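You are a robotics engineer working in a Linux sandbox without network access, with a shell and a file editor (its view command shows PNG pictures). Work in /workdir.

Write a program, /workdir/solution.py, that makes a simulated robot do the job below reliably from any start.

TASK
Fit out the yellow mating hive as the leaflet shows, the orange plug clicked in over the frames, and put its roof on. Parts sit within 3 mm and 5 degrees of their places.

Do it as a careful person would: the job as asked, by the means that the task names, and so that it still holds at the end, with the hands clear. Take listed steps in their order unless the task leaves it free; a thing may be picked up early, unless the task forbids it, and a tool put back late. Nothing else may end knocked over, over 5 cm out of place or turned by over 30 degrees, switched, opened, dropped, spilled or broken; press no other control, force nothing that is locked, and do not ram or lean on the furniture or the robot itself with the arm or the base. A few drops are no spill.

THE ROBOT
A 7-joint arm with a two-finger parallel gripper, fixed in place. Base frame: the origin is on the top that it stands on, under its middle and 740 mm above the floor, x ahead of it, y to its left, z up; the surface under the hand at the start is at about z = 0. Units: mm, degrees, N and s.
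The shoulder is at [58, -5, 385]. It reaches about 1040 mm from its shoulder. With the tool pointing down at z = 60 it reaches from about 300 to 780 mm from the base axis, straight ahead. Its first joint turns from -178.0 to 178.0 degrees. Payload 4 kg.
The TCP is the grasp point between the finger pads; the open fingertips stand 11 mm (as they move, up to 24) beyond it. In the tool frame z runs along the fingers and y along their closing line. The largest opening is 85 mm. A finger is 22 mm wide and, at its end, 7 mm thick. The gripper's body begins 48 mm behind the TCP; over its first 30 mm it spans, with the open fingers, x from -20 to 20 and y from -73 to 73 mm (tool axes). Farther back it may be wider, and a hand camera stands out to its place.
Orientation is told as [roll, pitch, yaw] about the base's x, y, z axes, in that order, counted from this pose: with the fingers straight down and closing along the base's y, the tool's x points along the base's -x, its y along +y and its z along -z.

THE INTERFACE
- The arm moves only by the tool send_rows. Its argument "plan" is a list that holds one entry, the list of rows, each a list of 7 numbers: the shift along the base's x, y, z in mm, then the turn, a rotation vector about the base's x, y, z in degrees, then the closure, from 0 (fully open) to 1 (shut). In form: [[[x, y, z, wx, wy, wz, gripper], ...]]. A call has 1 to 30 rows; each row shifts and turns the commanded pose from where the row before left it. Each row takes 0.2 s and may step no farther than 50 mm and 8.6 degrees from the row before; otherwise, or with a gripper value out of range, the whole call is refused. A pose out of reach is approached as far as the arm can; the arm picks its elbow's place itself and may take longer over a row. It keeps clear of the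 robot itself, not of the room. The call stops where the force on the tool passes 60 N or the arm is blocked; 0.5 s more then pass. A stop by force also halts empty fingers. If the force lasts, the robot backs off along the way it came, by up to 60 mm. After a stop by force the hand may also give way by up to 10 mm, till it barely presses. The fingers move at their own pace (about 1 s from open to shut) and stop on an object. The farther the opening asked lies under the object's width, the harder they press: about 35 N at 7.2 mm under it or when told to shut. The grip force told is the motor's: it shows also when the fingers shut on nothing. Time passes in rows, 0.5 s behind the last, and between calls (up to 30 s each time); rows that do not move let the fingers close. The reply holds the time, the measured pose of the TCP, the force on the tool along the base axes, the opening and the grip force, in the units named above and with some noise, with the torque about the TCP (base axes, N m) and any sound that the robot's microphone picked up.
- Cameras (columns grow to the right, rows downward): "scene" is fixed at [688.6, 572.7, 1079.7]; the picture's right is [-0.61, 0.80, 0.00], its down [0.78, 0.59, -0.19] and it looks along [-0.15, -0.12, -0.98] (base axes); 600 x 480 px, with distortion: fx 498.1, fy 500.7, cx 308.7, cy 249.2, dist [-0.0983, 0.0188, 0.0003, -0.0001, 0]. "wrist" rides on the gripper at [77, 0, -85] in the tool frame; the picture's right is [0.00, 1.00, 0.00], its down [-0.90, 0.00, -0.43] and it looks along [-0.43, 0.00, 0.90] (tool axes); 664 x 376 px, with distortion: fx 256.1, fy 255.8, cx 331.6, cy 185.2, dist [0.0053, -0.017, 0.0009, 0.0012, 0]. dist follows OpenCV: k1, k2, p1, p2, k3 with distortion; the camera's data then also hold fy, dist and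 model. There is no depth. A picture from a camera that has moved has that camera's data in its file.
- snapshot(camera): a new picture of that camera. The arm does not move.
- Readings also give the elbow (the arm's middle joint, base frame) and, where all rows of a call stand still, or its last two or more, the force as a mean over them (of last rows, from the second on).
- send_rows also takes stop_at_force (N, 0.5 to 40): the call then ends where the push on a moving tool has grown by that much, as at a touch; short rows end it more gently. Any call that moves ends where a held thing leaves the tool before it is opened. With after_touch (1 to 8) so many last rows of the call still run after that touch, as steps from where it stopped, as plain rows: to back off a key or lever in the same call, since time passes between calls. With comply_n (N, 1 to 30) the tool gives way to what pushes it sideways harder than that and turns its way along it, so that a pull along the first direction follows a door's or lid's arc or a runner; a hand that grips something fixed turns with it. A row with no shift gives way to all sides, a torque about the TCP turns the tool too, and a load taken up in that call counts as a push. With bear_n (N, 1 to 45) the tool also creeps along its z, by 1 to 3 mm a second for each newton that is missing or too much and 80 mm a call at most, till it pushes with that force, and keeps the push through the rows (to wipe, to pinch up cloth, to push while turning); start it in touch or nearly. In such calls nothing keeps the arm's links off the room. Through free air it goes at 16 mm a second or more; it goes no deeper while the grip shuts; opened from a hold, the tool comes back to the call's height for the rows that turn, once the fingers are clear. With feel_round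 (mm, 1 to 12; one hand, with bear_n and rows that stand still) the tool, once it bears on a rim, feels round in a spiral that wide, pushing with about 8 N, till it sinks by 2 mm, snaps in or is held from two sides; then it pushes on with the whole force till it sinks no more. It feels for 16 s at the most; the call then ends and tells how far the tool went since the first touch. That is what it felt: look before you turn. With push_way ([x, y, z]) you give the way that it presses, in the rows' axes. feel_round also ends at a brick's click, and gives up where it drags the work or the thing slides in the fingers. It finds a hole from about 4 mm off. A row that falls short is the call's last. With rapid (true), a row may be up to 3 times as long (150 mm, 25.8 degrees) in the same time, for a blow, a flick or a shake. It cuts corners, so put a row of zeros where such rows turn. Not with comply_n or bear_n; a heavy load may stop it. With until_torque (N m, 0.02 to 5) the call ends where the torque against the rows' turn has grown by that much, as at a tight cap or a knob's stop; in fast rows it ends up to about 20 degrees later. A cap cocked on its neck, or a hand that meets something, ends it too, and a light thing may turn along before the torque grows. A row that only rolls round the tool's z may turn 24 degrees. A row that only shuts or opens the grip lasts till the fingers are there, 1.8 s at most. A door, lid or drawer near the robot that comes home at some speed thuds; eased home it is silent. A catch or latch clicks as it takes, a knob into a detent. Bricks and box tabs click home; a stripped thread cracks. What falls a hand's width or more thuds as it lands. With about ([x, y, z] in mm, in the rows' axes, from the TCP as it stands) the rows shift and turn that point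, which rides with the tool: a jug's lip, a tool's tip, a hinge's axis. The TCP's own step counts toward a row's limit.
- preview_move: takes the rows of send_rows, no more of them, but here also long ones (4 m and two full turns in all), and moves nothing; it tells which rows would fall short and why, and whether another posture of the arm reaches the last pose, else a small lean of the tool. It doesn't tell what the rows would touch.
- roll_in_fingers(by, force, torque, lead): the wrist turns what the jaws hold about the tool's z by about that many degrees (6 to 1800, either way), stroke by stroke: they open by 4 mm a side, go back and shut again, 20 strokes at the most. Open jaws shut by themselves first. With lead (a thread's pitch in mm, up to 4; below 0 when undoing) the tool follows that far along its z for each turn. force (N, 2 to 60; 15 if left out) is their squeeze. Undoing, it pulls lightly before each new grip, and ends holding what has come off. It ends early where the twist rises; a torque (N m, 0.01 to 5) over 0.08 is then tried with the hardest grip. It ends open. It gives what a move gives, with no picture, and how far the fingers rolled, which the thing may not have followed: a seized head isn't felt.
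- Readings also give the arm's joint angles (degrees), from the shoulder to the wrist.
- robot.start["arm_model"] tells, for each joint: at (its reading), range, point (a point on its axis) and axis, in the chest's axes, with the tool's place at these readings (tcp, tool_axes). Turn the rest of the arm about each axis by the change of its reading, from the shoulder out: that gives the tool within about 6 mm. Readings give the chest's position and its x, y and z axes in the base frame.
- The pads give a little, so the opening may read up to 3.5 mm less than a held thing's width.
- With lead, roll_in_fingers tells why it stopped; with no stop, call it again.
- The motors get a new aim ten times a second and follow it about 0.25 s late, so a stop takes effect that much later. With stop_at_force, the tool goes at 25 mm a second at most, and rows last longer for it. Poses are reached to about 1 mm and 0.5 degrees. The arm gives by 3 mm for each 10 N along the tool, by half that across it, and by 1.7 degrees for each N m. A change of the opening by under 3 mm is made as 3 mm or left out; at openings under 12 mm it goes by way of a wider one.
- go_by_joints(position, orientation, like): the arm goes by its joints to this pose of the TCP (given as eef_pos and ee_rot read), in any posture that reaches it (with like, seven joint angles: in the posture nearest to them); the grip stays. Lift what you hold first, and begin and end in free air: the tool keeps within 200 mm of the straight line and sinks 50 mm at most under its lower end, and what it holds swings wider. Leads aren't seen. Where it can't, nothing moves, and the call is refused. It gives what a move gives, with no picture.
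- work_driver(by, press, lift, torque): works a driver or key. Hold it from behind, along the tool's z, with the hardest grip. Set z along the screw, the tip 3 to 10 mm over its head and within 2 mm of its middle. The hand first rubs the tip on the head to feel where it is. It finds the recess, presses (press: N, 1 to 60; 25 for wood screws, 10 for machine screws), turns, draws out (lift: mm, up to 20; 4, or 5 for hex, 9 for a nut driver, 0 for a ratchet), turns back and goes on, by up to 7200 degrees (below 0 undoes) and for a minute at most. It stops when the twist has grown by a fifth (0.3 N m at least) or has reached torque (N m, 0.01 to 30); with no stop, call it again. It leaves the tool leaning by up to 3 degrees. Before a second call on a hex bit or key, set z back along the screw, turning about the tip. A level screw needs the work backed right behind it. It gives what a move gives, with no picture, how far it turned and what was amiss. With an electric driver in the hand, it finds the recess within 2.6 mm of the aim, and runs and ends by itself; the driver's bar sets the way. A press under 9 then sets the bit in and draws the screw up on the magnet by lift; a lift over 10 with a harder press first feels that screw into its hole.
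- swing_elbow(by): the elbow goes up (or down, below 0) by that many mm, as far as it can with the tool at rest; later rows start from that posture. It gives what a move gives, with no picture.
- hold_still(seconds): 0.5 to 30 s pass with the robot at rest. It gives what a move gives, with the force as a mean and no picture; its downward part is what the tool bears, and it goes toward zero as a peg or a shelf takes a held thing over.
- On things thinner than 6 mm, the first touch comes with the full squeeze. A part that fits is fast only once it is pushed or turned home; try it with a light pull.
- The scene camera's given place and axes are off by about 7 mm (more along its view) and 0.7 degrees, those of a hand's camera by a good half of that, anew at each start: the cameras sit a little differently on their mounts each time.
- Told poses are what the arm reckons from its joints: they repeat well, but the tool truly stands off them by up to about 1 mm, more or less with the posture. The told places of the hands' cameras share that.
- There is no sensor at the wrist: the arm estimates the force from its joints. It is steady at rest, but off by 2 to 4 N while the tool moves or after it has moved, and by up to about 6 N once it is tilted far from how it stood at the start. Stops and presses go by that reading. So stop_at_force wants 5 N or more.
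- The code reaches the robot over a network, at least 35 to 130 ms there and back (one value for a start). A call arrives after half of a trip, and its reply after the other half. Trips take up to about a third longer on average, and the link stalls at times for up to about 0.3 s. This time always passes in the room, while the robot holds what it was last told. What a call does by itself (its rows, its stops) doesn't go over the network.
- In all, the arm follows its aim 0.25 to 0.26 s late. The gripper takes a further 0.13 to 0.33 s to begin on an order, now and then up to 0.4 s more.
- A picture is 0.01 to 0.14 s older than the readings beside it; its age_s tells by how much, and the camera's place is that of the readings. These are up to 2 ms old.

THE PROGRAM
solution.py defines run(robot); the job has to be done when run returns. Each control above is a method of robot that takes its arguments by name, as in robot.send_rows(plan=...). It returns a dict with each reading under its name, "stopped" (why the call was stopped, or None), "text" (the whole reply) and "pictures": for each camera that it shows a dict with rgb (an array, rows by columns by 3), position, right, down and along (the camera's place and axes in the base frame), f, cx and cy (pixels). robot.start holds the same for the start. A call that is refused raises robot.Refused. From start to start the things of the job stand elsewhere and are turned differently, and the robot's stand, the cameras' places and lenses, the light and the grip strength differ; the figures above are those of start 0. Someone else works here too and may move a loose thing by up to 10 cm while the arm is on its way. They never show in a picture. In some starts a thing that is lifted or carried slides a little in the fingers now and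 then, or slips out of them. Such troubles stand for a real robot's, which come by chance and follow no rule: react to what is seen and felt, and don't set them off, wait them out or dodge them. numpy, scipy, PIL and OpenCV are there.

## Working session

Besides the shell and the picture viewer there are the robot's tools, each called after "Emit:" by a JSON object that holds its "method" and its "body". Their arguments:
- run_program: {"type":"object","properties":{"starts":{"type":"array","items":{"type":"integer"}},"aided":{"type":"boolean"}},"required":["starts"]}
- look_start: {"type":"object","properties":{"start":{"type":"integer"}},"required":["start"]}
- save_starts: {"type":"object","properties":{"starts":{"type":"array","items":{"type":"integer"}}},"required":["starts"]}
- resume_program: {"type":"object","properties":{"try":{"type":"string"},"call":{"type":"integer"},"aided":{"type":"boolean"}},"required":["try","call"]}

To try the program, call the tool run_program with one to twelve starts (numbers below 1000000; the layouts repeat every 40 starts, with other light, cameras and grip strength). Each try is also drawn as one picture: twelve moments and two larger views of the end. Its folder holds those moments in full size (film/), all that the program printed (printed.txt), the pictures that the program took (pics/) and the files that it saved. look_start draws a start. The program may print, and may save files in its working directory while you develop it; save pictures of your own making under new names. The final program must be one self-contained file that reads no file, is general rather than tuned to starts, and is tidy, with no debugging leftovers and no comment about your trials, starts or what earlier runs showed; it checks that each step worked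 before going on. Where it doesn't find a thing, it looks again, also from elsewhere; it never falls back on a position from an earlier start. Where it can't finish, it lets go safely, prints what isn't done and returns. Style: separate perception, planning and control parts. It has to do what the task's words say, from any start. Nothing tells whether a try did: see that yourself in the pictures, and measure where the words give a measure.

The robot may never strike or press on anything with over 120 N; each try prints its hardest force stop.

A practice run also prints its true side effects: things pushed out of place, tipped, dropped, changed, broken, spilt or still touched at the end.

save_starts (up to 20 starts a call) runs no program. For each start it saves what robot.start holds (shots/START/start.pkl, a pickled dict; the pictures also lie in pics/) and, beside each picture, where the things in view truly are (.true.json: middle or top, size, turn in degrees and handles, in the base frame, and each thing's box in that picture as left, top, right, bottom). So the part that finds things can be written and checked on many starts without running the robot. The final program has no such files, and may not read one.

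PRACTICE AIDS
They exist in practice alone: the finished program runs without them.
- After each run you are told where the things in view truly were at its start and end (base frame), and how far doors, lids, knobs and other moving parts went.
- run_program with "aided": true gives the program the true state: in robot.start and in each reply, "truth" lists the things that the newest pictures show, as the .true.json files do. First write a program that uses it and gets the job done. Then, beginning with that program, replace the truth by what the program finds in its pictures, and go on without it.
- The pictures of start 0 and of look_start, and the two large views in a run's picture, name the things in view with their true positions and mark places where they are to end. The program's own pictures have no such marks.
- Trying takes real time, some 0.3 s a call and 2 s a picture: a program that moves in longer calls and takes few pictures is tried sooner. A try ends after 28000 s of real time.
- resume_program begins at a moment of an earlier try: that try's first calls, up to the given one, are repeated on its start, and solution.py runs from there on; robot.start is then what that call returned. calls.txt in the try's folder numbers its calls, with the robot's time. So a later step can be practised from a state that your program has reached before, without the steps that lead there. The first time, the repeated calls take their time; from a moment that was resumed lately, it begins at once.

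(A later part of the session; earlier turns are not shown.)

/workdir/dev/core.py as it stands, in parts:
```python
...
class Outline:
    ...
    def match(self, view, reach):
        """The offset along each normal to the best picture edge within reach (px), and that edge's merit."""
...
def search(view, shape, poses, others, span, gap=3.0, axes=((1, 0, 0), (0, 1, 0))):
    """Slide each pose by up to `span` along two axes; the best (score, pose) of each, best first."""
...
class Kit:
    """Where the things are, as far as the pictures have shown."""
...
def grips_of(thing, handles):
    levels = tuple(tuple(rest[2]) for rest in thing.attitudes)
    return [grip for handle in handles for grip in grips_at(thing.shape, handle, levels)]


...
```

View /workdir/view/a.png

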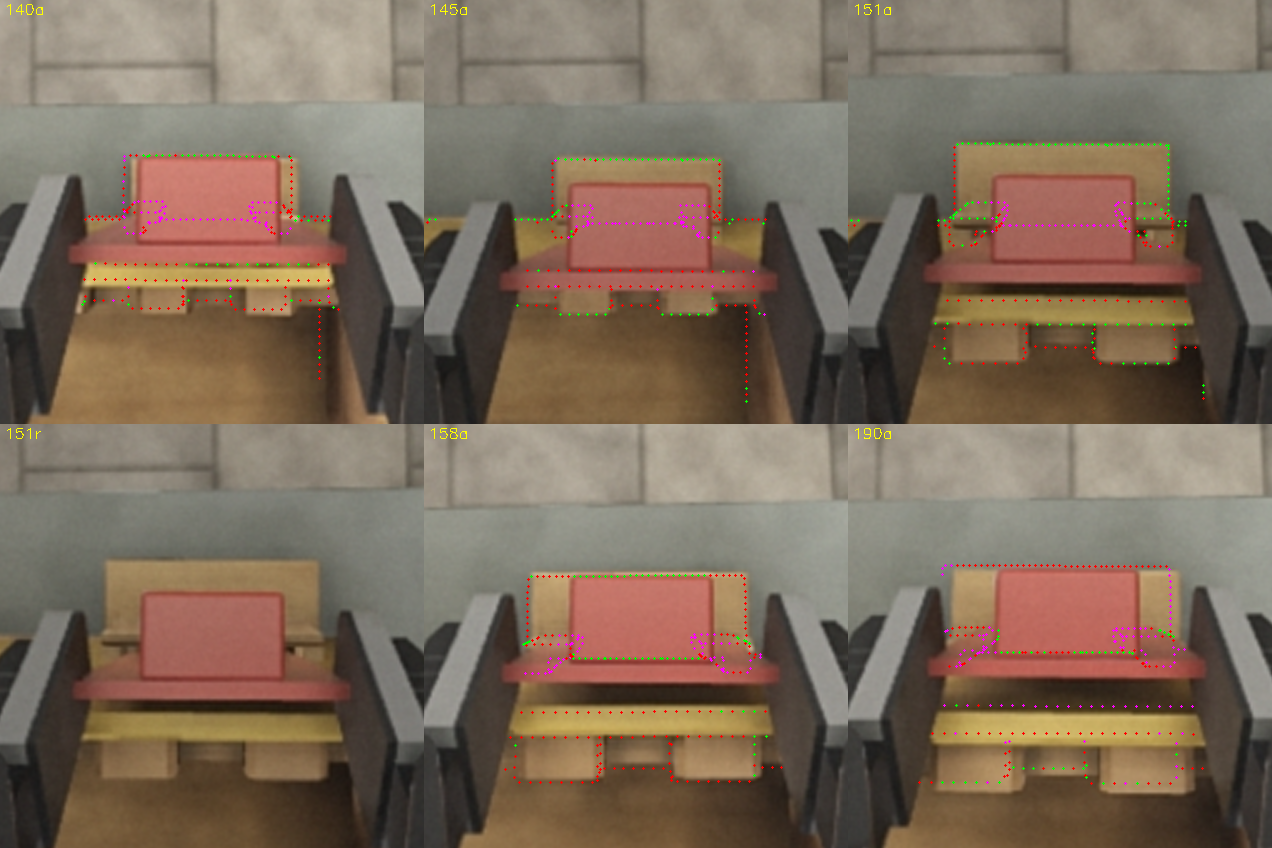

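View /workdir/view/b.png

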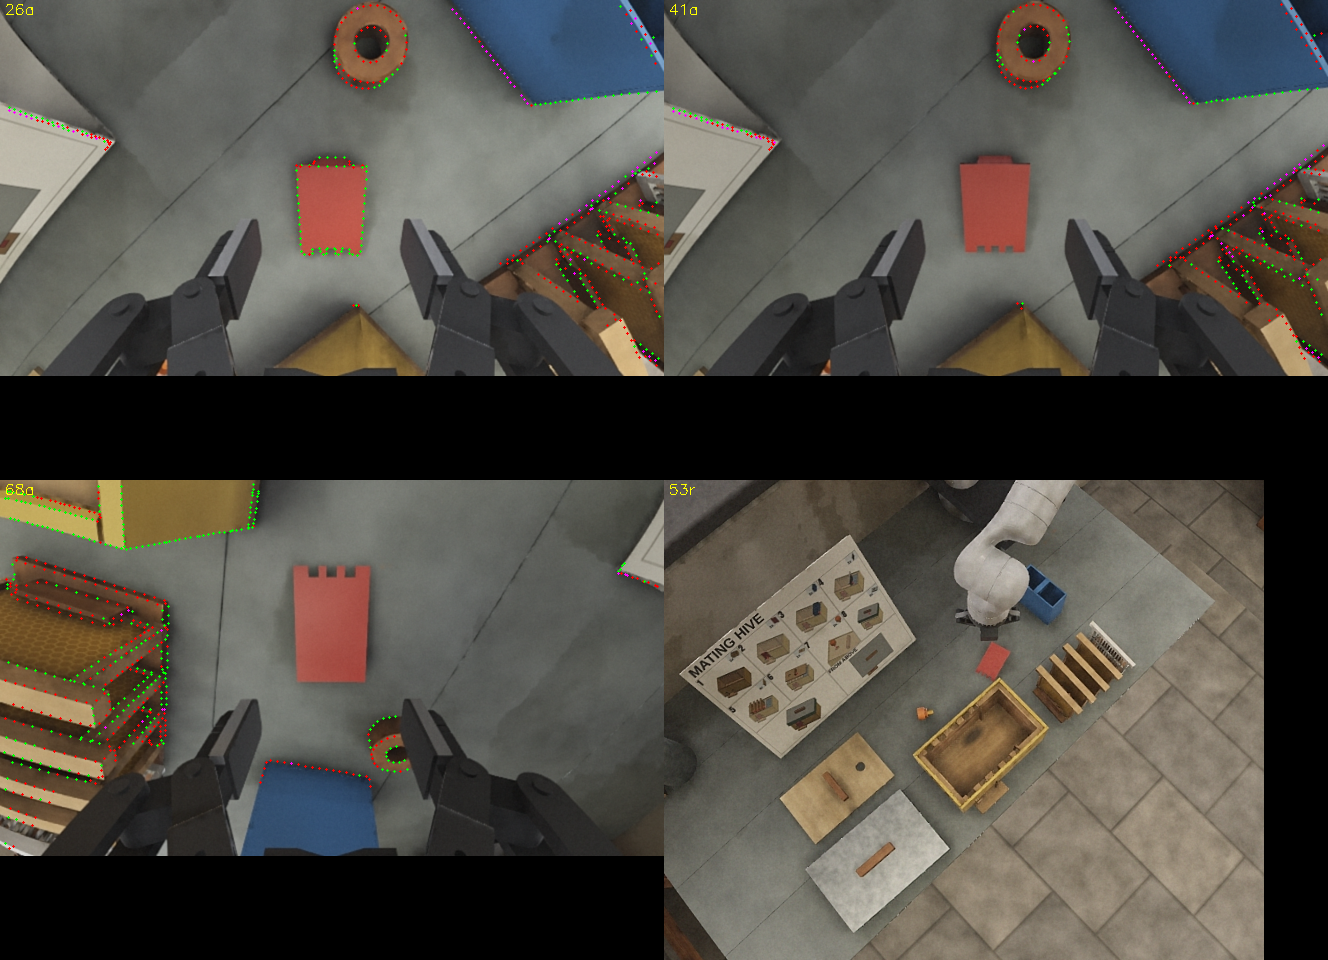

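```bash
cd /workdir/dev; cat > slips.py <<'E'
import glob,re,collections,sys
tot=collections.Counter(); bad=collections.Counter()
for f in sorted(glob.glob('/workdir/runs/0[1-9]*/log.txt')):
    if int(f.split('/')[-2][:3])<int(sys.argv[1]): continue
    plan=None; t0=None; n=0; out=[]
    for l in open(f):
        m=re.match(r'\[\s*(\d+)\s+(\d+)s\]\s+(.*)',l)
        if not m: continue
        c,t,s=int(m[1]),int(m[2]),m[3]
        p=re.match(r'(plan|stage|clear_away) (.*?) cost \S+ (w\S+) (gc\S+) .* tilt (\S+)',s)
        if p: plan=p.groups()
        if s.startswith('> pinch'): t0=None; who=s[8:].strip()
        if s.startswith('set_opening width') and plan and float(s.split()[2])>1 and who!='hive': t0=t; n+=1; tot[plan[1].split()[0],plan[2]]+=1
        if 'left the tool' in s and s.startswith('!') and plan:
            bad[plan[1].split()[0],plan[2]]+=1
            out.append(f"   call {c} pick {n} {plan[1]} {plan[2]} {plan[3]} tilt {plan[4]} dt {None if t0 is None else t-t0} row {re.search(r'row (\d+)',s)[1]} z {s.split()[-1]}")
    print(f.split('/')[-2],'picks',n); [print(o) for o in out]
for k in sorted(tot): print(k,bad[k],tot[k])
E
python slips.py 17
```

```text
017_start10 picks 0
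017_start11 picks 0
017_start7 picks 0
017_start8 picks 0
017_start9 picks 0
018_start10 picks 5
   call 186 pick 5 crown board w12 gc0.9 tilt 15->15 dt 0 row 6 z 79.8
018_start11 picks 1
018_start7 picks 3
018_start8 picks 1
018_start9 picks 4
019_start17 picks 17
019_start31 picks 10
   call 191 pick 3 excluder w8 gc1.5 tilt 0->0 dt 7 row 1 z 251.7
020_start12 picks 0
020_start3 picks 12
   call 225 pick 6 frame 2 w14 gc0.9 tilt 0->0 dt 6 row 1 z 237.7
020_start38 picks 12
020_start8 picks 12
021_start8 picks 0
022_start8 picks 0
023_start12 picks 13
023_start20 picks 5
   call 109 pick 3 feeder w12 gc0.8 tilt 20->20 dt 0 row 8 z 165.6
   call 192 pick 5 excluder w8 gc1.5 tilt 1->0 dt 13 row 17 z 159.7
023_start38 picks 11
024_start13 picks 20
   call 37 pick 1 gate w50 gc1.5 tilt 14->14 dt 4 row 23 z 171.2
   call 292 pick 10 gate w26 gc1.0 tilt 10->10 dt 0 row 4 z 65.0
   call 497 pick 17 gate w26 gc0.9 tilt 0->0 dt 2 row 9 z 71.5
024_start20 picks 15
   call 61 pick 2 gate w50 gc1.9 tilt 41->28 dt 0 row 7 z 86.2
   call 454 pick 12 plug w27.5 gc1.5 tilt 53->10 dt 2 row 6 z 203.3
024_start31 picks 4
   call 206 pick 4 excluder w8 gc1.5 tilt 0->0 dt 7 row 1 z 241.9
024_start33 picks 4
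   call 157 pick 4 excluder w8 gc1.5 tilt 0->0 dt 4 row 7 z 252.5
025_start13 picks 30
   call 179 pick 5 feeder w50 gc0.6 tilt 30->60 dt 0 row 7 z 139.8
   call 437 pick 11 excluder w10 gc2.1 tilt 28->60 dt 0 row 5 z 169.1
   call 571 pick 14 excluder w8 gc2.5 tilt 68->15 dt 3 row 5 z 255.9
026_start41 picks 3
   call 126 pick 3 excluder w8 gc1.5 tilt 1->0 dt 3 row 12 z 252.9
026_start42 picks 4
   call 34 pick 0 gate w50 gc1.5 tilt 14->14 dt None row 1 z 38.8
   call 50 pick 1 gate w50 gc1.5 tilt 14->14 dt 0 row 8 z 104.6
   call 78 pick 2 gate w50 gc1.7 tilt 4->4 dt 2 row 8 z 80.8
026_start44 picks 3
   call 67 pick 2 gate w50 gc1.9 tilt 41->28 dt 2 row 5 z 202.8
026_start45 picks 21
   call 287 pick 7 frame 4 w14 gc1.1 tilt 5->5 dt 3 row 17 z 241.4
026_start46 picks 11
026_start49 picks 11
026_start54 picks 12
026_start55 picks 4
   call 156 pick 4 excluder w8 gc1.5 tilt 1->0 dt 2 row 1 z 197.9
026_start56 picks 10
026_start57 picks 17
   call 181 pick 4 excluder w8 gc1.5 tilt 1->0 dt 3 row 12 z 251.6
   call 716 pick 14 plug w27.5 gc1.8 tilt 38->25 dt 2 row 6 z 201.8
026_start71 picks 10
026_start73 picks 12
('crown', 'w12') 1 15
('crown', 'w76') 0 7
('excluder', 'w10') 1 5
('excluder', 'w8') 8 28
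('feeder', 'w12') 1 26
('feeder', 'w50') 1 3
('frame', 'w10') 0 1
('frame', 'w14') 2 88
('gate', 'w26') 2 20
('gate', 'w50') 6 48
('plug', 'w27.5') 2 35
('roof', 'w18') 0 21
```

```bash
cd /workdir/dev; cat > slides.py <<'E'
import glob,re,numpy as np
for f in sorted(glob.glob('/workdir/runs/02[3-9]*/log.txt')):
    for l in open(f):
        m=re.search(r'gauge (.*?) (True|False) pick (\d+) sh (\S+) dpart \[(.*?)\] in hive \[(.*?)\]( TRUE\[(.*?)\])?',l)
        if m:
            d=np.array(m[5].split(),float)
            if np.linalg.norm(d[:3])>2.5 or np.linalg.norm(d[3:])>3: print(f.split('/')[-2],l[:5],m[1],'sh',m[4],d,'TRUE',m[8] and ' '.join(m[8].split()))
E
python slides.py | cut -c1-140
```

```text
023_start12 [131  feeder sh 0.88 [-2.9 -0.  -0.4  0.   1.8 -0.1] TRUE -2.3 -0. -0.1
023_start12 [134  feeder sh 0.89 [ 2.8  0.1  0.5  0.  -1.7  0.1] TRUE 0.1 -0.3 -0.5
023_start12 [147  feeder sh 0.85 [-3.1 -0.1 -0.4 -0.   1.8 -0.1] TRUE -1.5 0.1 -0.1
023_start12 [150  feeder sh 0.90 [ 2.8  0.3  0.5  0.1 -1.7  0.2] TRUE -0. 0.3 -0.6
023_start12 [163  feeder sh 0.87 [-2.9 -0.3 -0.6 -0.1  1.8 -0.1] TRUE -1.8 -1.1 -0.
023_start12 [166  feeder sh 0.88 [ 3.3  0.1  0.7  0.  -2.   0.1] TRUE -0.2 0. -0.4
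023_start12 [179  feeder sh 0.88 [-3.1  0.1 -0.3  0.1  1.8 -0.1] TRUE -2.1 -0.4 -0.4
023_start12 [183  feeder sh 0.86 [ 2.7  0.1  0.4  0.  -1.6  0. ] TRUE -0.3 -0.3 -0.5
023_start20 [ 67  gate sh 0.86 [ 0.7 -4.5 -2.3 -2.7 -0.1 -0.3] TRUE 0.2 -0.8 -1.1
023_start20 [143  feeder sh 0.83 [ 2.7 -0.1 -6.7  0.4 -2.  -0. ] TRUE -1.2 -0.9 -0.6
023_start20 [161  feeder sh 0.93 [ -0.2   0.1 -10.5   0.1  -0.1  -0.1] TRUE -0.6 -0.4 -0.6
023_start38 [448  plug sh 0.83 [ 3.2 -0.  -2.2 -0.  -1.3  0. ] TRUE 0.9 -2.9 2.5
024_start13 [ 67  gate sh 0.93 [0.1 3.6 1.3 3.7 0.1 0.1] TRUE -0.2 0.1 0.1
024_start13 [439  gate sh 0.84 [ 0.6 -2.4  0.8 -2.4 -0.2  0.1] TRUE 0.4 -1.1 -1.8
024_start20 [105  gate sh 0.88 [-0.   9.6  1.7  7.   0.   0.2] TRUE 5.1 -0.3 -2.2
024_start20 [112  gate sh 0.93 [-0.1 -5.2 -9.9 -1.9  0.  -0.2] TRUE -2.5 -0.7 0.2
024_start20 [153  feeder sh 0.90 [ 0.5  0.1 -2.7  0.1 -0.3 -0. ] TRUE -0.6 0. -0.7
024_start20 [392  crown board sh 0.80 [ 0.5  0.6 -4.4 -0.1  0.  -0.3] TRUE 0.3 0. -0.4
025_start13 [515  excluder sh 0.95 [-0.3 -0.7  3.2 -5.3  0.  -0.1] TRUE 2. -0.8 2.8
025_start13 [1184 roof sh 0.95 [-0.3 -0.1 -6.2  0.2 -0.2 -0. ] TRUE -0.6 -1.3 0.3
026_start42 [140  gate sh 0.86 [-0.  -3.2 -0.6 -2.6 -0.   0. ] TRUE 0.6 -0.2 0.3
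026_start42 [151  gate sh 0.89 [ 0.   8.3  2.   6.  -0.  -0. ] TRUE 0.3 3.9 -0.9
026_start45 [668  frame 1 sh 0.87 [ 0.1 -4.3 -7.9  3.7  0.   0.2] TRUE 3.3 0. 3.3
026_start45 [991  frame 2 sh 0.59 [-0.2  0.1 -2.7  1.1 -0.4 -0.2] TRUE 2.5 -0.3 0.1
026_start45 [1183 frame 2 sh 0.78 [  0.1   1.1 -17.4  14.9   0.2   0.1] TRUE 13. 1.5 17.1
026_start45 [1300 frame 4 sh 0.93 [ 0.1 -0.1  4.1 -6.3  0.   0. ] TRUE 26.6 1.8 8.4
026_start45 [1312 frame 4 sh 0.93 [-0.   0.   2.7 -4.  -0.  -0.1] TRUE 26. 1.7 5.3
026_start45 [1333 frame 4 sh 0.83 [ -0.    1.1   7.3 -13.2   0.    0.1] TRUE 23.8 1.2 9.5
026_start45 [1341 frame 4 sh 0.61 [  0.    4.   14.9 -20.4  -0.    0. ] TRUE 22.9 1.9 9.7
026_start45 [1348 frame 4 sh 0.50 [  0.3  14.5  17.2 -55.7   0.2  -0.1] TRUE 12.3 1.3 -15.6
026_start45 [1487 plug sh 0.84 [ 0.9  0.   0.3 -0.  -4.   0. ] TRUE -0.2 -0.7 -0.1
026_start46 [411  plug sh 0.84 [-0.  -0.  -0.1 -0.   4.1  0. ] TRUE -0.5 -0.1 1.2
026_start55 [ 79  gate sh 0.91 [ 0.2 -2.7 -0.5 -1.6 -0.  -0.3] TRUE 0.1 -0.3 1.
026_start57 [ 63  gate sh 0.95 [-0.2 -3.5 -1.1  1.8  0.3  0. ] TRUE -0.4 0.4 -0.9
026_start57 [602  plug sh 0.81 [-1.7  0.1 -1.   0.   4.2  0. ] TRUE -2. 1.5 -0.2
026_start57 [745  plug sh 0.59 [-1.8  0.1 -0.5  0.1 -3.4 -0. ] TRUE 0.9 -0.8 2.9
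026_start57 [787  plug sh 0.74 [-0.2  0.1 -3.4 -0.  -0.2  0. ] TRUE -0.1 0.4 -1.8
026_start71 [ 81  gate sh 0.91 [-0.1 -2.6 -1.  -2.1  0.1 -0.1] TRUE -0.1 -0.7 1.4
026_start71 [431  plug sh 0.88 [-1.  -0.  -0.6 -0.   4.7  0. ] TRUE 0.1 -0.6 2.5
026_start71 [442  plug sh 0.84 [ 2.  -0.1  0.1  0.  -6.4 -0. ] TRUE -1.1 1.3 1.9
```

```bash
cd /workdir/dev; cat > g1.py <<'E'
from core import *
np.set_printoptions(precision=1,suppress=True,linewidth=180)
k=Kit()
for t in (k.gate,k.feeder,k.excluder,k.frames[0],k.board,k.plug,k.roof):
    gs=grips_of(t,t.handles); print(t.name,len(gs))
E
python g1.py; sed -n 1,60p dry.py
```

```text
gate 1008
feeder 524
excluder 1008
frame 1 1174
crown board 2920
plug 908
roof 5140
# dry run of the whole job: ideal arm, perception replaced by the truth.  dry.py start[:seed] ...
from tv import *
import core, types, traceback
class Refused(Exception): pass
class Fake:
    Refused=Refused
    def __init__(s,r):
        s.start=r; s.K=Kinematics(r['arm_model'],np.array(r['chest position'])); s.q=np.array(r['joint angles'],float); s.T=pose_of_reading(r); s.w=85.; s.block=0; s.ev=[]; s.t=0; s.text=''
    def read(s): 
        t,s.text=s.text,''
        return {'eef_pos':s.T[:3,3].tolist(),'ee_rot':angles_of_pose(s.T).tolist(),'joint angles':s.q.tolist(),'gripper_width':s.w,'force':np.zeros(3),'stopped':None,'text':t}
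    def send_rows(s,plan,**k):
        for r in plan[0]:
            assert np.linalg.norm(r[:3])<=50 and np.linalg.norm(r[3:6])<=8.6,r
            s.T=nudged(s.T,np.array(r[:6])); q,ok=s.K.approach(s.q[None],s.T,4); s.q=q[0]; s.t+=.2
            if not ok[0] or s.K.margin(s.q)<-5:
                if not (s.ev and s.ev[-1].startswith('LIMIT')): s.ev.append('LIMIT'+str(s.q.round())+''.join(x.name[:6]+'.' for x in traceback.extract_stack()[-6:-3]))
                for _ in range(30): s.q=s.K.approach(np.clip(s.q,s.K.low+2,s.K.high-2)[None],s.T,2)[0][0]
            s.w=max(85*(1-r[6]),s.block)
        s.t+=.7; return s.read()
    def go_by_joints(s,position,orientation,like):
        like=np.array(like); p=s.W.router().plain(s.q,like)
        s.ev.append(('swing' if p else 'REFUSED')+('*' if s.W.held else ''))
        if not p: raise Refused('no')
        s.q=like; s.T=pose_of_reading(dict(eef_pos=position,ee_rot=orientation)); s.t+=6; return s.read()
def track(s,v,t):
    t.sure|=v.tool is not None; return True
Kit.track=track; Kit.gauge=lambda s,v,t:True; Kit.learn=Kit.update=lambda *a,**k:None
Kit.find=lambda s,v,t,*a:Fit(1,100,t.pose); Kit.plausible=lambda *a:True
Control.look=lambda s,n:types.SimpleNamespace(tool=s.pose.copy() if n=='wrist' else None)
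def survey(s):
    vs=[]
    for d in (300,240,240): vs.append(s.visit(s.kit.hive.centre,d,vs))
    s.kit.hive.sure=True; s.kit.mark_bench()
Worker.survey=survey
def press(s,most): s.clicked=True
Control.press=press
_pinch,_regain,_shunt,_lay,_let,_free=Worker.pinch,Worker.regain,Worker.shunt,Worker.lay_down,Worker.let_go,Worker.free
def pinch(s,t,p):
    R=s.control.robot; so=s.control.set_opening
    def o(x): R.block=p.grip.width if x==0 else 0; so(x)
    s.control.set_opening=o
    try: return _pinch(s,t,p)
    finally: del s.control.set_opening
def let(s,*a): s.control.robot.block=0; return _let(s,*a)
def regain(s,e):
    s.control.robot.ev.append(f'TROUBLE({e})'); _regain(s,e); s.control.robot.block=0
    if sum(x.startswith('TROUBLE') for x in s.control.robot.ev)>3: raise Hopeless('gave up')
def shunt(s,*f): s.control.robot.ev.append('shunt'); r=_shunt(s,*f); s.control.robot.block=0; return r
def lay(s,*a): s.control.robot.ev.append('stage'); return _lay(s,*a)
Worker.pinch,Worker.regain,Worker.shunt,Worker.lay_down,Worker.let_go=pinch,regain,shunt,lay,let
def make(i,seed=0):
    k,K,r=true_kit(i); R=Fake(r); w=Worker(R); R.W=w; rng=np.random.default_rng([seed,i])
    for a,b in zip(w.kit.things[:9],k.things[:9]):
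        if b.known: a.pose=b.pose
    if seed:
        w.kit.mark_bench()
        for t in (w.kit.hive,w.kit.feeder,w.kit.board,w.kit.roof,w.kit.gate,w.kit.plug,w.kit.rack):
            if t.known and rng.random()<.35:
                for _ in range(30):
```

```bash
cd /workdir/dev; cat mk.py; cat t25.py; sed -n 1,260p p3_vision.py
```

```text
# usage: mk.py [state=path] [only=a,b] [exp=file] [save=0]  -> development build of solution.py
import sys,base64,glob,pickle
a=dict(x.split('=') for x in sys.argv[1:])
core=''.join(open(f).read() for f in sorted(glob.glob('/workdir/dev/p[0-9]_*.py')))
key='        found = max(fits, key=merit)\n'; assert core.count(key)==1
core=core.replace(key,key+'        self.debug = fits, np.array([uncovered(view, part.shape, f.pose, RED) for f in fits]), np.array([merit(f) for f in fits])\n')
open('/workdir/dev/core.py','w').write(core)
st=base64.b64encode(open(a['state'],'rb').read()).decode() if 'state' in a else ''
if st: print('resume at call',pickle.load(open(a['state'],'rb'))['calls'])
s=core+f"\nSTATE={st!r}\nONLY={a['only'].split(',') if 'only' in a else None}\nSAVE={a.get('save','1')}\n"+open('/workdir/dev/hook.py').read()
if 'exp' in a: s+='\n'+open(a['exp']).read()
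compile(s,'s','exec'); open('/workdir/solution.py','w').write(s)
# cases of dropped parts: build the kit, palette and views
from rv import *
from t24 import startview
def getview(w,d,c):
    r=pickle.load(open(f'{d}/v{c:03d}.pkl','rb')); w.control.note(r['reading']); v=w.control.view(r['cam'],r['pic']); v.rgb=r['pic']['rgb']; v.truth=r.get('truth'); v.call=c; return v
def cases(run):
    d=rundir(run); allc=sorted(int(f[-7:-4]) for f in glob.glob(d+'/v*.pkl')); C=pickle.load(open(d+'/cases.pkl','rb'))
    skip={c for _,cs,_ in C for c in cs}; pal={n:0 for n in ('wrist','scene')}; found={}; done=3
    for i,cs,last in C:
        for c in allc[done:]:
            if c>=cs[0]: break
            done+=1
            if c in skip: continue
            w,v=load(run,c,True)
            if v.tool is not None: 
                for j,P in found.items(): w.kit.things[j].carrier=w.kit.things[j].seat=None; w.kit.things[j].pose=P
            Chart(v,w.kit.bodies()).learn(); n='scene' if v.tool is None else 'wrist'; pal[n]=pal[n]+v.camera.palette
        w,v=load(run,cs[0]); k=w.kit
        found.pop(i,0)
        for j,P in found.items(): k.things[j].carrier=k.things[j].seat=None; k.things[j].pose=P
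        old=[x.pose if x.known else None for x in k.things]
        for n in pal: w.control.cameras[n].palette+=pal[n]
        vs=[getview(w,d,c) for c in cs]; t=k.things[i]
        yield w,t,vs,last
        found.update({j:x.pose for j,x in enumerate(k.things) if x.known and x in k.parts and x.carrier is None and (old[j] is None or not np.allclose(old[j],x.pose))})
def truth_err(t,vs,P):
    c=[np.array(x['centre'])-carry(P,t.shape.centre) for v in vs for x in v.truth or [] if x['name'].split()[-1] in t.name.split() and 'rest' not in x['name']]
    return min(c,key=np.linalg.norm) if c else None
if __name__=='__main__':
    ims=[]
    for run in sys.argv[2:]:
        for w,t,vs,last in cases(run):
            k=w.kit; t0=time.time(); wr=[v for v in vs if v.tool is not None]; t.last=last
            for v in wr: Chart(v,k.bodies()).learn((LINER,YELLOW))
            old={x:x.pose for x in k.parts if x.known}
            k.recover(wr,carry(last,t.shape.centre)[:2])
            ch=[x for x in k.parts if x.known and (x not in old or not within(old[x],x.pose,5,5))]
            print(run,t.name,f'{time.time()-t0:.0f}s',[(x.name,truth_err(x,vs,x.pose)) for x in ch],'LOST',[x.name for x in k.parts if not x.known and x.last is not None])
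            if t.known:
                allt=k.things; pickle.dump(dict(run=run,call=vs[-2].call,i=allt.index(t),poses=[(x.local,None if x.carrier is None else allt.index(x.carrier)) for x in allt]),open(f'/workdir/dev/cases/{run}_{vs[-2].call}.pkl','wb'))
            P=t.pose if t.known else last
            j=int(np.argmax([agreement(v,t.shape,P,k.bodies(t)+v.robot)[1] for v in wr])); v=wr[j]; c=Chart(v,k.bodies(t)).weigh(v.camera.odds())
            e=c.clues[np.unique(t.shape.material)].max(0).reshape(c.size[::-1])
            im=cv2.resize(v.rgb[:,:,::-1],None,fx=.5,fy=.5,interpolation=cv2.INTER_AREA)
            ims+=[np.dstack([((e+1)*127).astype(np.uint8)]*3),wire(v,[(x.shape,x.pose) for x in ch],im,.5,(255,0,255))]
    save(ims,6,sys.argv[1]+'.png')

# =============================================================================
# Perception: pictures, outlines of the models in them, search and fitting
# =============================================================================

WRIST_MOUNT = shift(76.9, 0.0, -84.1) @ turn(-19.99, -19.95, 88.38)
SWELL = 0.6  # px by which blur and bevels may move a whole silhouette in or out

# Per material: hue and its spread (degrees), least and most saturation, least and most brightness.
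# Brightness counts from the table's for coloured materials, and from that of the surroundings for grey ones.
COLOURS = {
    YELLOW: (46, 8, 0.34, 1.0, 0.4, 9), PINE: (36, 9, 0.18, 0.48, 0.6, 9), LINER: (29, 8, 0.26, 0.62, 0.15, 1.6),
    BROWN: (23, 7, 0.22, 0.62, 0.2, 1.6), COMB: (39, 11, 0.42, 1.0, 0.2, 9), WHITE: (0, 999, 0.0, 0.16, 1.1, 9),
    RED: (0, 12, 0.27, 1.0, 0.3, 9), BLUE: (215, 14, 0.33, 1.0, 0.1, 9), ORANGE: (25, 8, 0.5, 1.0, 0.7, 9),
    WAX: (41, 9, 0.33, 0.8, 0.7, 9), PLY: (39, 10, 0.15, 0.44, 0.98, 9), TIN: (0, 999, 0.0, 0.2, 1.04, 9),
    GREEN: (150, 35, 0.1, 1.0, 0.0, 0.8), HOLE: (0, 999, 0.0, 1.0, 0.0, 0.85), PAPER: (0, 999, 0.0, 0.15, 1.1, 9),
}

# Shades are counted in steps of redness, blueness, brightness (as logarithms) and grain.
SHADES, SHADE_STEP, SHADE_ZERO = (36, 30, 12, 5), np.array([0.04, 0.08, 0.22, 0.077]), np.array([14, 20, 12, 0])


def ramp(value, width):
    return np.clip(0.5 + value / width, 0, 1)


def lookup(image, uv, interpolation=cv2.INTER_LINEAR):
    """Image values at an array of pixel positions with at least two leading axes."""
    flat = uv.reshape(len(uv), -1, 2).astype(np.float32)
    values = cv2.remap(image, flat, None, interpolation, borderMode=cv2.BORDER_REPLICATE)
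    return values.reshape(uv.shape[:-1] + image.shape[2:])


def likeness_to(material, hue, saturation, brightness):
    """How well colours suit a material, from 0 to 1."""
    own, spread, pale, vivid, dark, bright = COLOURS[material]
    return (ramp(spread - np.abs((hue - own + 180) % 360 - 180), 8) * ramp(saturation - pale + 0.1 * (pale == 0), 0.1)
            * ramp(vivid - saturation + 0.1 * (vivid == 1), 0.1) * ramp(brightness - dark, 0.2)
            * ramp(bright - brightness, 0.3)).astype(np.float32)


class Camera:
    """What is known of the error in a camera's told pose, and of the colours that it gives the materials."""

    def __init__(self, sigma):
        self.sigma, self.greys = np.array(sigma, float), []
        self.palette = np.zeros((len(MATERIALS) + 1,) + SHADES, np.float32)
        self.reset()

    def reset(self):
        self.error, self.correction, self.calibrated = np.zeros(6), np.eye(4), False

    def correct(self):
        self.correction = shift(*self.error[:3]) @ turn(*self.error[3:])

    @property
    def grey(self):
        """The colour of the table."""
        return np.median(self.greys, axis=0) if self.greys else np.full(3, 0.45)

    def balanced(self, rgb):
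        """Hue, saturation and brightness of an image, less the camera's cast; the table's brightness is 1."""
        gain = (self.grey.mean() / self.grey * [0.97, 1.0, 1.02]) ** 0.7
        hue, saturation, value = cv2.split(cv2.cvtColor((rgb * gain).astype(np.float32), cv2.COLOR_RGB2HSV))
        return hue, saturation, value / np.float32(self.grey.max())

    def odds(self):
        """Log frequencies of each material's shades: loose ones for a part in new light, and strict ones."""
        counts = self.palette / (self.palette.sum((1, 2, 3, 4), keepdims=True) + 1e-9)
        near, far = (gaussian_filter(counts, spread, mode="nearest").reshape(len(counts), -1)
                     for spread in ((0, 0.7, 0.7, 1.3, 0.6), (0, 1.8, 1.5, 3.5, 0.8)))
        red, blue, green, _ = ((np.indices(SHADES).reshape(4, -1).T + 0.5 - SHADE_ZERO) * SHADE_STEP).T
        colours = self.balanced(np.maximum(np.exp(np.dstack([red + green, green, blue + green])) - 0.02, 0))
        loose = 0.3 * near + 0.3 * far
        loose[MESH] += loose[WHITE]
        for material in set(COLOURS) - {WHITE, TIN, PAPER, HOLE}:
            likeness = likeness_to(material, *colours)[0]
            loose[material] += 0.4 * likeness / likeness.sum()
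        return np.log(loose + 1e-5), np.log(0.9 * near + 0.1 * far + 2e-5)


class View:
    """One picture. `robot` lists the robot's bodies as (shape, pose); `tool` is given for the wrist camera."""

    def __init__(self, picture, camera, robot, tool=None):
        self.camera, self.robot, self.tool = camera, robot, tool
        self.told = shift(*picture["position"])
        self.told[:3, :3] = Rotation.from_matrix(np.c_[picture["right"], picture["down"], picture["along"]]).as_matrix()
        if tool is not None:
            self.told = tool @ WRIST_MOUNT
        self.focal = np.array([picture["f"], picture.get("fy", picture["f"])])
        self.middle = np.array([picture["cx"], picture["cy"]])
        self.dist = np.array(picture.get("dist", np.zeros(5)), float)
        rgb = np.asarray(picture["rgb"], np.float32) / 255
        self.size = np.array(rgb.shape[1::-1])
        self.light = rgb ** 2
        smooth = cv2.GaussianBlur(rgb, (0, 0), 0.7)
        _, saturation, value = cv2.split(cv2.cvtColor(smooth, cv2.COLOR_RGB2HSV))
        grey = (saturation < 0.22) & (value > 0.2)
        if grey.sum() > 500:
            camera.greys.append(np.median(smooth[grey], axis=0))
        self.level, self.hsv, self.maps = float(camera.grey.max()), camera.balanced(smooth), {}

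    @property
    def pose(self):
        return self.told @ self.camera.correction

    def distort(self, xy):
        k1, k2, p1, p2, k3 = self.dist
        x, y = xy[..., 0], xy[..., 1]
        r = np.minimum(x * x + y * y, 3.0)
        scale = 1 + r * (k1 + r * (k2 + r * k3))
        return np.stack([x * scale + 2 * p1 * x * y + p2 * (r + 2 * x * x),
                         y * scale + 2 * p2 * x * y + p1 * (r + 2 * y * y)], -1)

    def project(self, points):
        local = carry(inverse(self.pose), points)
        return self.distort(local[..., :2] / np.maximum(local[..., 2:], 1.0)) * self.focal + self.middle

    def rays(self, uv):
        seen = (uv - self.middle) / self.focal
        xy = seen.copy()
        for _ in range(8):
            xy += seen - self.distort(xy)
        return unit(np.concatenate([xy, np.ones_like(xy[..., :1])], -1)) @ self.pose[:3, :3].T

    def shows(self, uv, border=4):
        return np.all((uv > border) & (uv < self.size - 1 - border), -1)

    def scale(self, point):
        """Pixels per mm at a point."""
        return self.focal[0] / max(carry(inverse(self.pose), point)[2], 40.0)

    def likeness(self, material):
        """How well each pixel's colour suits a material, from 0 to 1."""
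        if material not in self.maps:
            hue, saturation, brightness = self.hsv
            if material in (WHITE, TIN, PAPER):
                brightness = brightness / (cv2.blur(cv2.blur(brightness, (71, 71)), (71, 71)) + 1e-3)
            self.maps[material] = likeness_to(material, hue, saturation, brightness)
        return self.maps[material]

    def suits(self, materials, uv):
        """The likeness of each row of pixel positions to that row's material."""
        result = np.zeros(uv.shape[:-1], np.float32)
        for material in set(materials.tolist()) & set(COLOURS):
            rows = materials == material
            result[rows] = lookup(self.likeness(material), uv[rows])
        return result

    def cast(self, bodies, rays):
        """Distance, material, face and body number of what each ray meets first."""
        origin, count = self.pose[:3, 3], len(rays)
        depth, material = np.full(count, np.inf), np.full(count, BACKGROUND)
        face, body = np.zeros(count, int), np.full(count, -1)
        for number, (shape, pose) in enumerate(bodies):
            towards = carry(pose, shape.centre) - origin
            near = np.flatnonzero(towards @ towards - (rays @ towards) ** 2 < shape.radius ** 2)
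            if len(near):
                hit = shape.cast(carry(inverse(pose), origin), rays[near] @ pose[:3, :3])
                first = hit[0] < depth[near]
                rows = near[first]
                depth[rows], material[rows], face[rows] = (values[first] for values in hit)
                body[rows] = number
        return depth, material, face, body


class Outline:
    """Points on the visible edges of a shape, with the materials expected on the two sides of each."""

    def __init__(self, view, shape, pose, others, spacing=5.0, gap=1.3):
        eye, step = view.pose[:3, 3], spacing / view.scale(carry(pose, shape.centre))
        points, along = self.edge_points(shape, carry(inverse(pose), eye), step)
        world = carry(pose, points)
        uv = view.project(world)
        tangent = view.project(world + 0.2 * along @ pose[:3, :3].T) - uv
        keep = view.shows(uv) & (np.linalg.norm(tangent, axis=1) > 0.02)
        depth = np.linalg.norm(world - eye, axis=1)
        keep[keep] = view.cast([(shape, pose)], unit(world[keep] - eye))[0] > depth[keep] - 0.3
        points, uv, depth, normal = points[keep], uv[keep], depth[keep], unit(tangent[keep])[:, ::-1] * (1, -1)
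        offsets = np.array([-gap, gap, -2.4 * gap, 2.4 * gap])
        rays = view.rays(uv[:, None] + offsets[:, None] * normal[:, None]).reshape(-1, 3)
        far, material, face, body = (a.reshape(-1, 4) for a in view.cast([(shape, pose)] + others, rays))
        mine = body == 0
        edge = (material[:, 0] != material[:, 1]) | (face[:, 0] != face[:, 1]) | (body[:, 0] != body[:, 1])
        edge &= mine[:, :2].any(1) & ~(mine & (material >= MESH))[:, :2].any(1)
        hidden = ((body > 0) & (far < depth[:, None] - 0.5)).any(1)
        # Of points that crowd together on the same edge in the picture, one is enough.
        cells = np.c_[uv // (0.7 * spacing), np.round(normal * np.where(mine[:, :1], 1, -1)),
                      material[:, 0] != material[:, 1], edge, hidden]
        edge &= np.isin(np.arange(len(uv)), np.unique(cells @ 9.0 ** np.array([9, 5, 4, 3, 2, 1, 0]), True)[1])
        keep = edge & ~hidden
        self.hidden = (edge & hidden).sum()
        flip = ~mine[keep, 0]
        self.points, self.uv, self.scale = points[keep], uv[keep], view.focal[0] / depth[keep]
        self.normal = np.where(flip[:, None], -normal[keep], normal[keep])
        self.inner = np.where(flip, material[keep, 1], material[keep, 0])
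        self.outer = np.where(flip, material[keep, 0], material[keep, 1])
        self.clean = ((face[:, :2] == face[:, 2:]) & (material[:, :2] == material[:, 2:])).all(1)[keep]
        self.border, self.silhouette = self.inner != self.outer, ~mine[keep, :2].all(1)

    @staticmethod
    def edge_points(shape, eye, step):
        lines, points, along = [shape.edges], [], []
        for x, y, radius, z0, z1, material in shape.rods:
            angle = np.linspace(0, 2 * np.pi, max(12, int(8 * radius / step)), endpoint=False)
            for z in (z1,) if material == HOLE else (z0, z1):
                points.append(np.c_[x + radius * np.cos(angle), y + radius * np.sin(angle), 0 * angle + z])
                along.append(np.c_[-np.sin(angle), np.cos(angle), 0 * angle])
            away = np.hypot(eye[0] - x, eye[1] - y)
            if away > radius and material != HOLE:
                for a in np.arctan2(eye[1] - y, eye[0] - x) + np.array([-1, 1]) * np.arccos(radius / away):
                    lines.append([[(x + radius * np.cos(a), y + radius * np.sin(a), z) for z in (z0, z1)]])
        lines = np.concatenate(lines)
        span = lines[:, 1] - lines[:, 0]
        counts = np.round(np.linalg.norm(span, axis=1) / step + 0.1).astype(int)
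        line = np.repeat(np.arange(len(lines)), counts)
        part = (np.arange(len(line)) - np.repeat(np.cumsum(counts) - counts, counts) + 0.5) / counts[line]
        return np.vstack(points + [lines[line, 0] + part[:, None] * span[line]]), np.vstack(along + [unit(span[line])])

    def match(self, view, reach):
        """The offset along each normal to the best picture edge within reach (px), and that edge's merit."""
        steps = np.arange(-reach - 2.5, reach + 2.6, 0.5)
        uv = self.uv[:, None] + steps[:, None] * self.normal[:, None]
        across = self.normal[:, None, ::-1] * (1, -1)
        profile = sum(lookup(view.light, uv + k * across, cv2.INTER_CUBIC) for k in (-1.2, 0, 1.2)) / 3
        slope = np.linalg.norm(profile[:, 5:-3] - profile[:, 3:-5], axis=2)
        before = np.linalg.norm(profile[:, 4:-4] - profile[:, 2:-6], axis=2)
        after = np.linalg.norm(profile[:, 6:-2] - profile[:, 4:-4], axis=2)
        strength = np.minimum(slope / (profile[:, 4:-4].mean(2) + 0.15 * view.level ** 2) / 0.3, 1.5)
        own, other = view.suits(self.inner, uv), view.suits(self.outer, uv)
        colour = np.where(self.border[:, None], own[:, :-8] * (1 - 0.6 * own[:, 8:]) + 0.3 * other[:, 8:],
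                          0.7 * np.minimum(own[:, :-8], own[:, 8:]))
        merit = (slope >= before) * (slope > after) * strength * (0.15 + colour)
        best = (merit * np.exp(-(steps[4:-4] / (reach + 0.5)) ** 2)).argmax(1)
        a, b, c, merit = (values[np.arange(len(best)), best] for values in (before, slope, after, merit))
        return steps[4:-4][best] + np.clip(0.25 * (a - c) / (a - 2 * b + c - 1e-9), -0.3, 0.3), merit


def agreement(view, shape, pose, others):
    """The share of a shape's border that the picture bears out, and how many points of that border show."""
    outline = Outline(view, shape, pose, others, spacing=2.5)
    count = int(outline.border.sum())
    if count < 6:
        return 0.0, 0
    tolerance = np.maximum(0.55 * outline.scale, 1.1 if view.tool is None or view.camera.calibrated else 2.2)
    offset, merit = outline.match(view, round(min(tolerance.max() + 0.9, 3)))
    if outline.silhouette.sum() > 40:
        offset -= outline.silhouette * np.clip(np.median(offset[outline.silhouette]), -SWELL, SWELL)
    good = ramp(merit - 0.25, 0.25) * ramp(tolerance - np.abs(offset), 0.8)
    return good[outline.border].sum() / (count + 6), count


def uncovered(view, shape, pose, material):
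    """How many pixels have the colour of a material though the shape would not show there."""
    rows, columns = np.nonzero(cv2.erode(view.likeness(material), np.ones((3, 3)))[::2, ::2] > 0.5)
    return 4 * np.isinf(view.cast([(shape, pose)], view.rays(2.0 * np.c_[columns, rows]))[0]).sum()


def search(view, shape, poses, others, span, gap=3.0, axes=((1, 0, 0), (0, 1, 0))):
```

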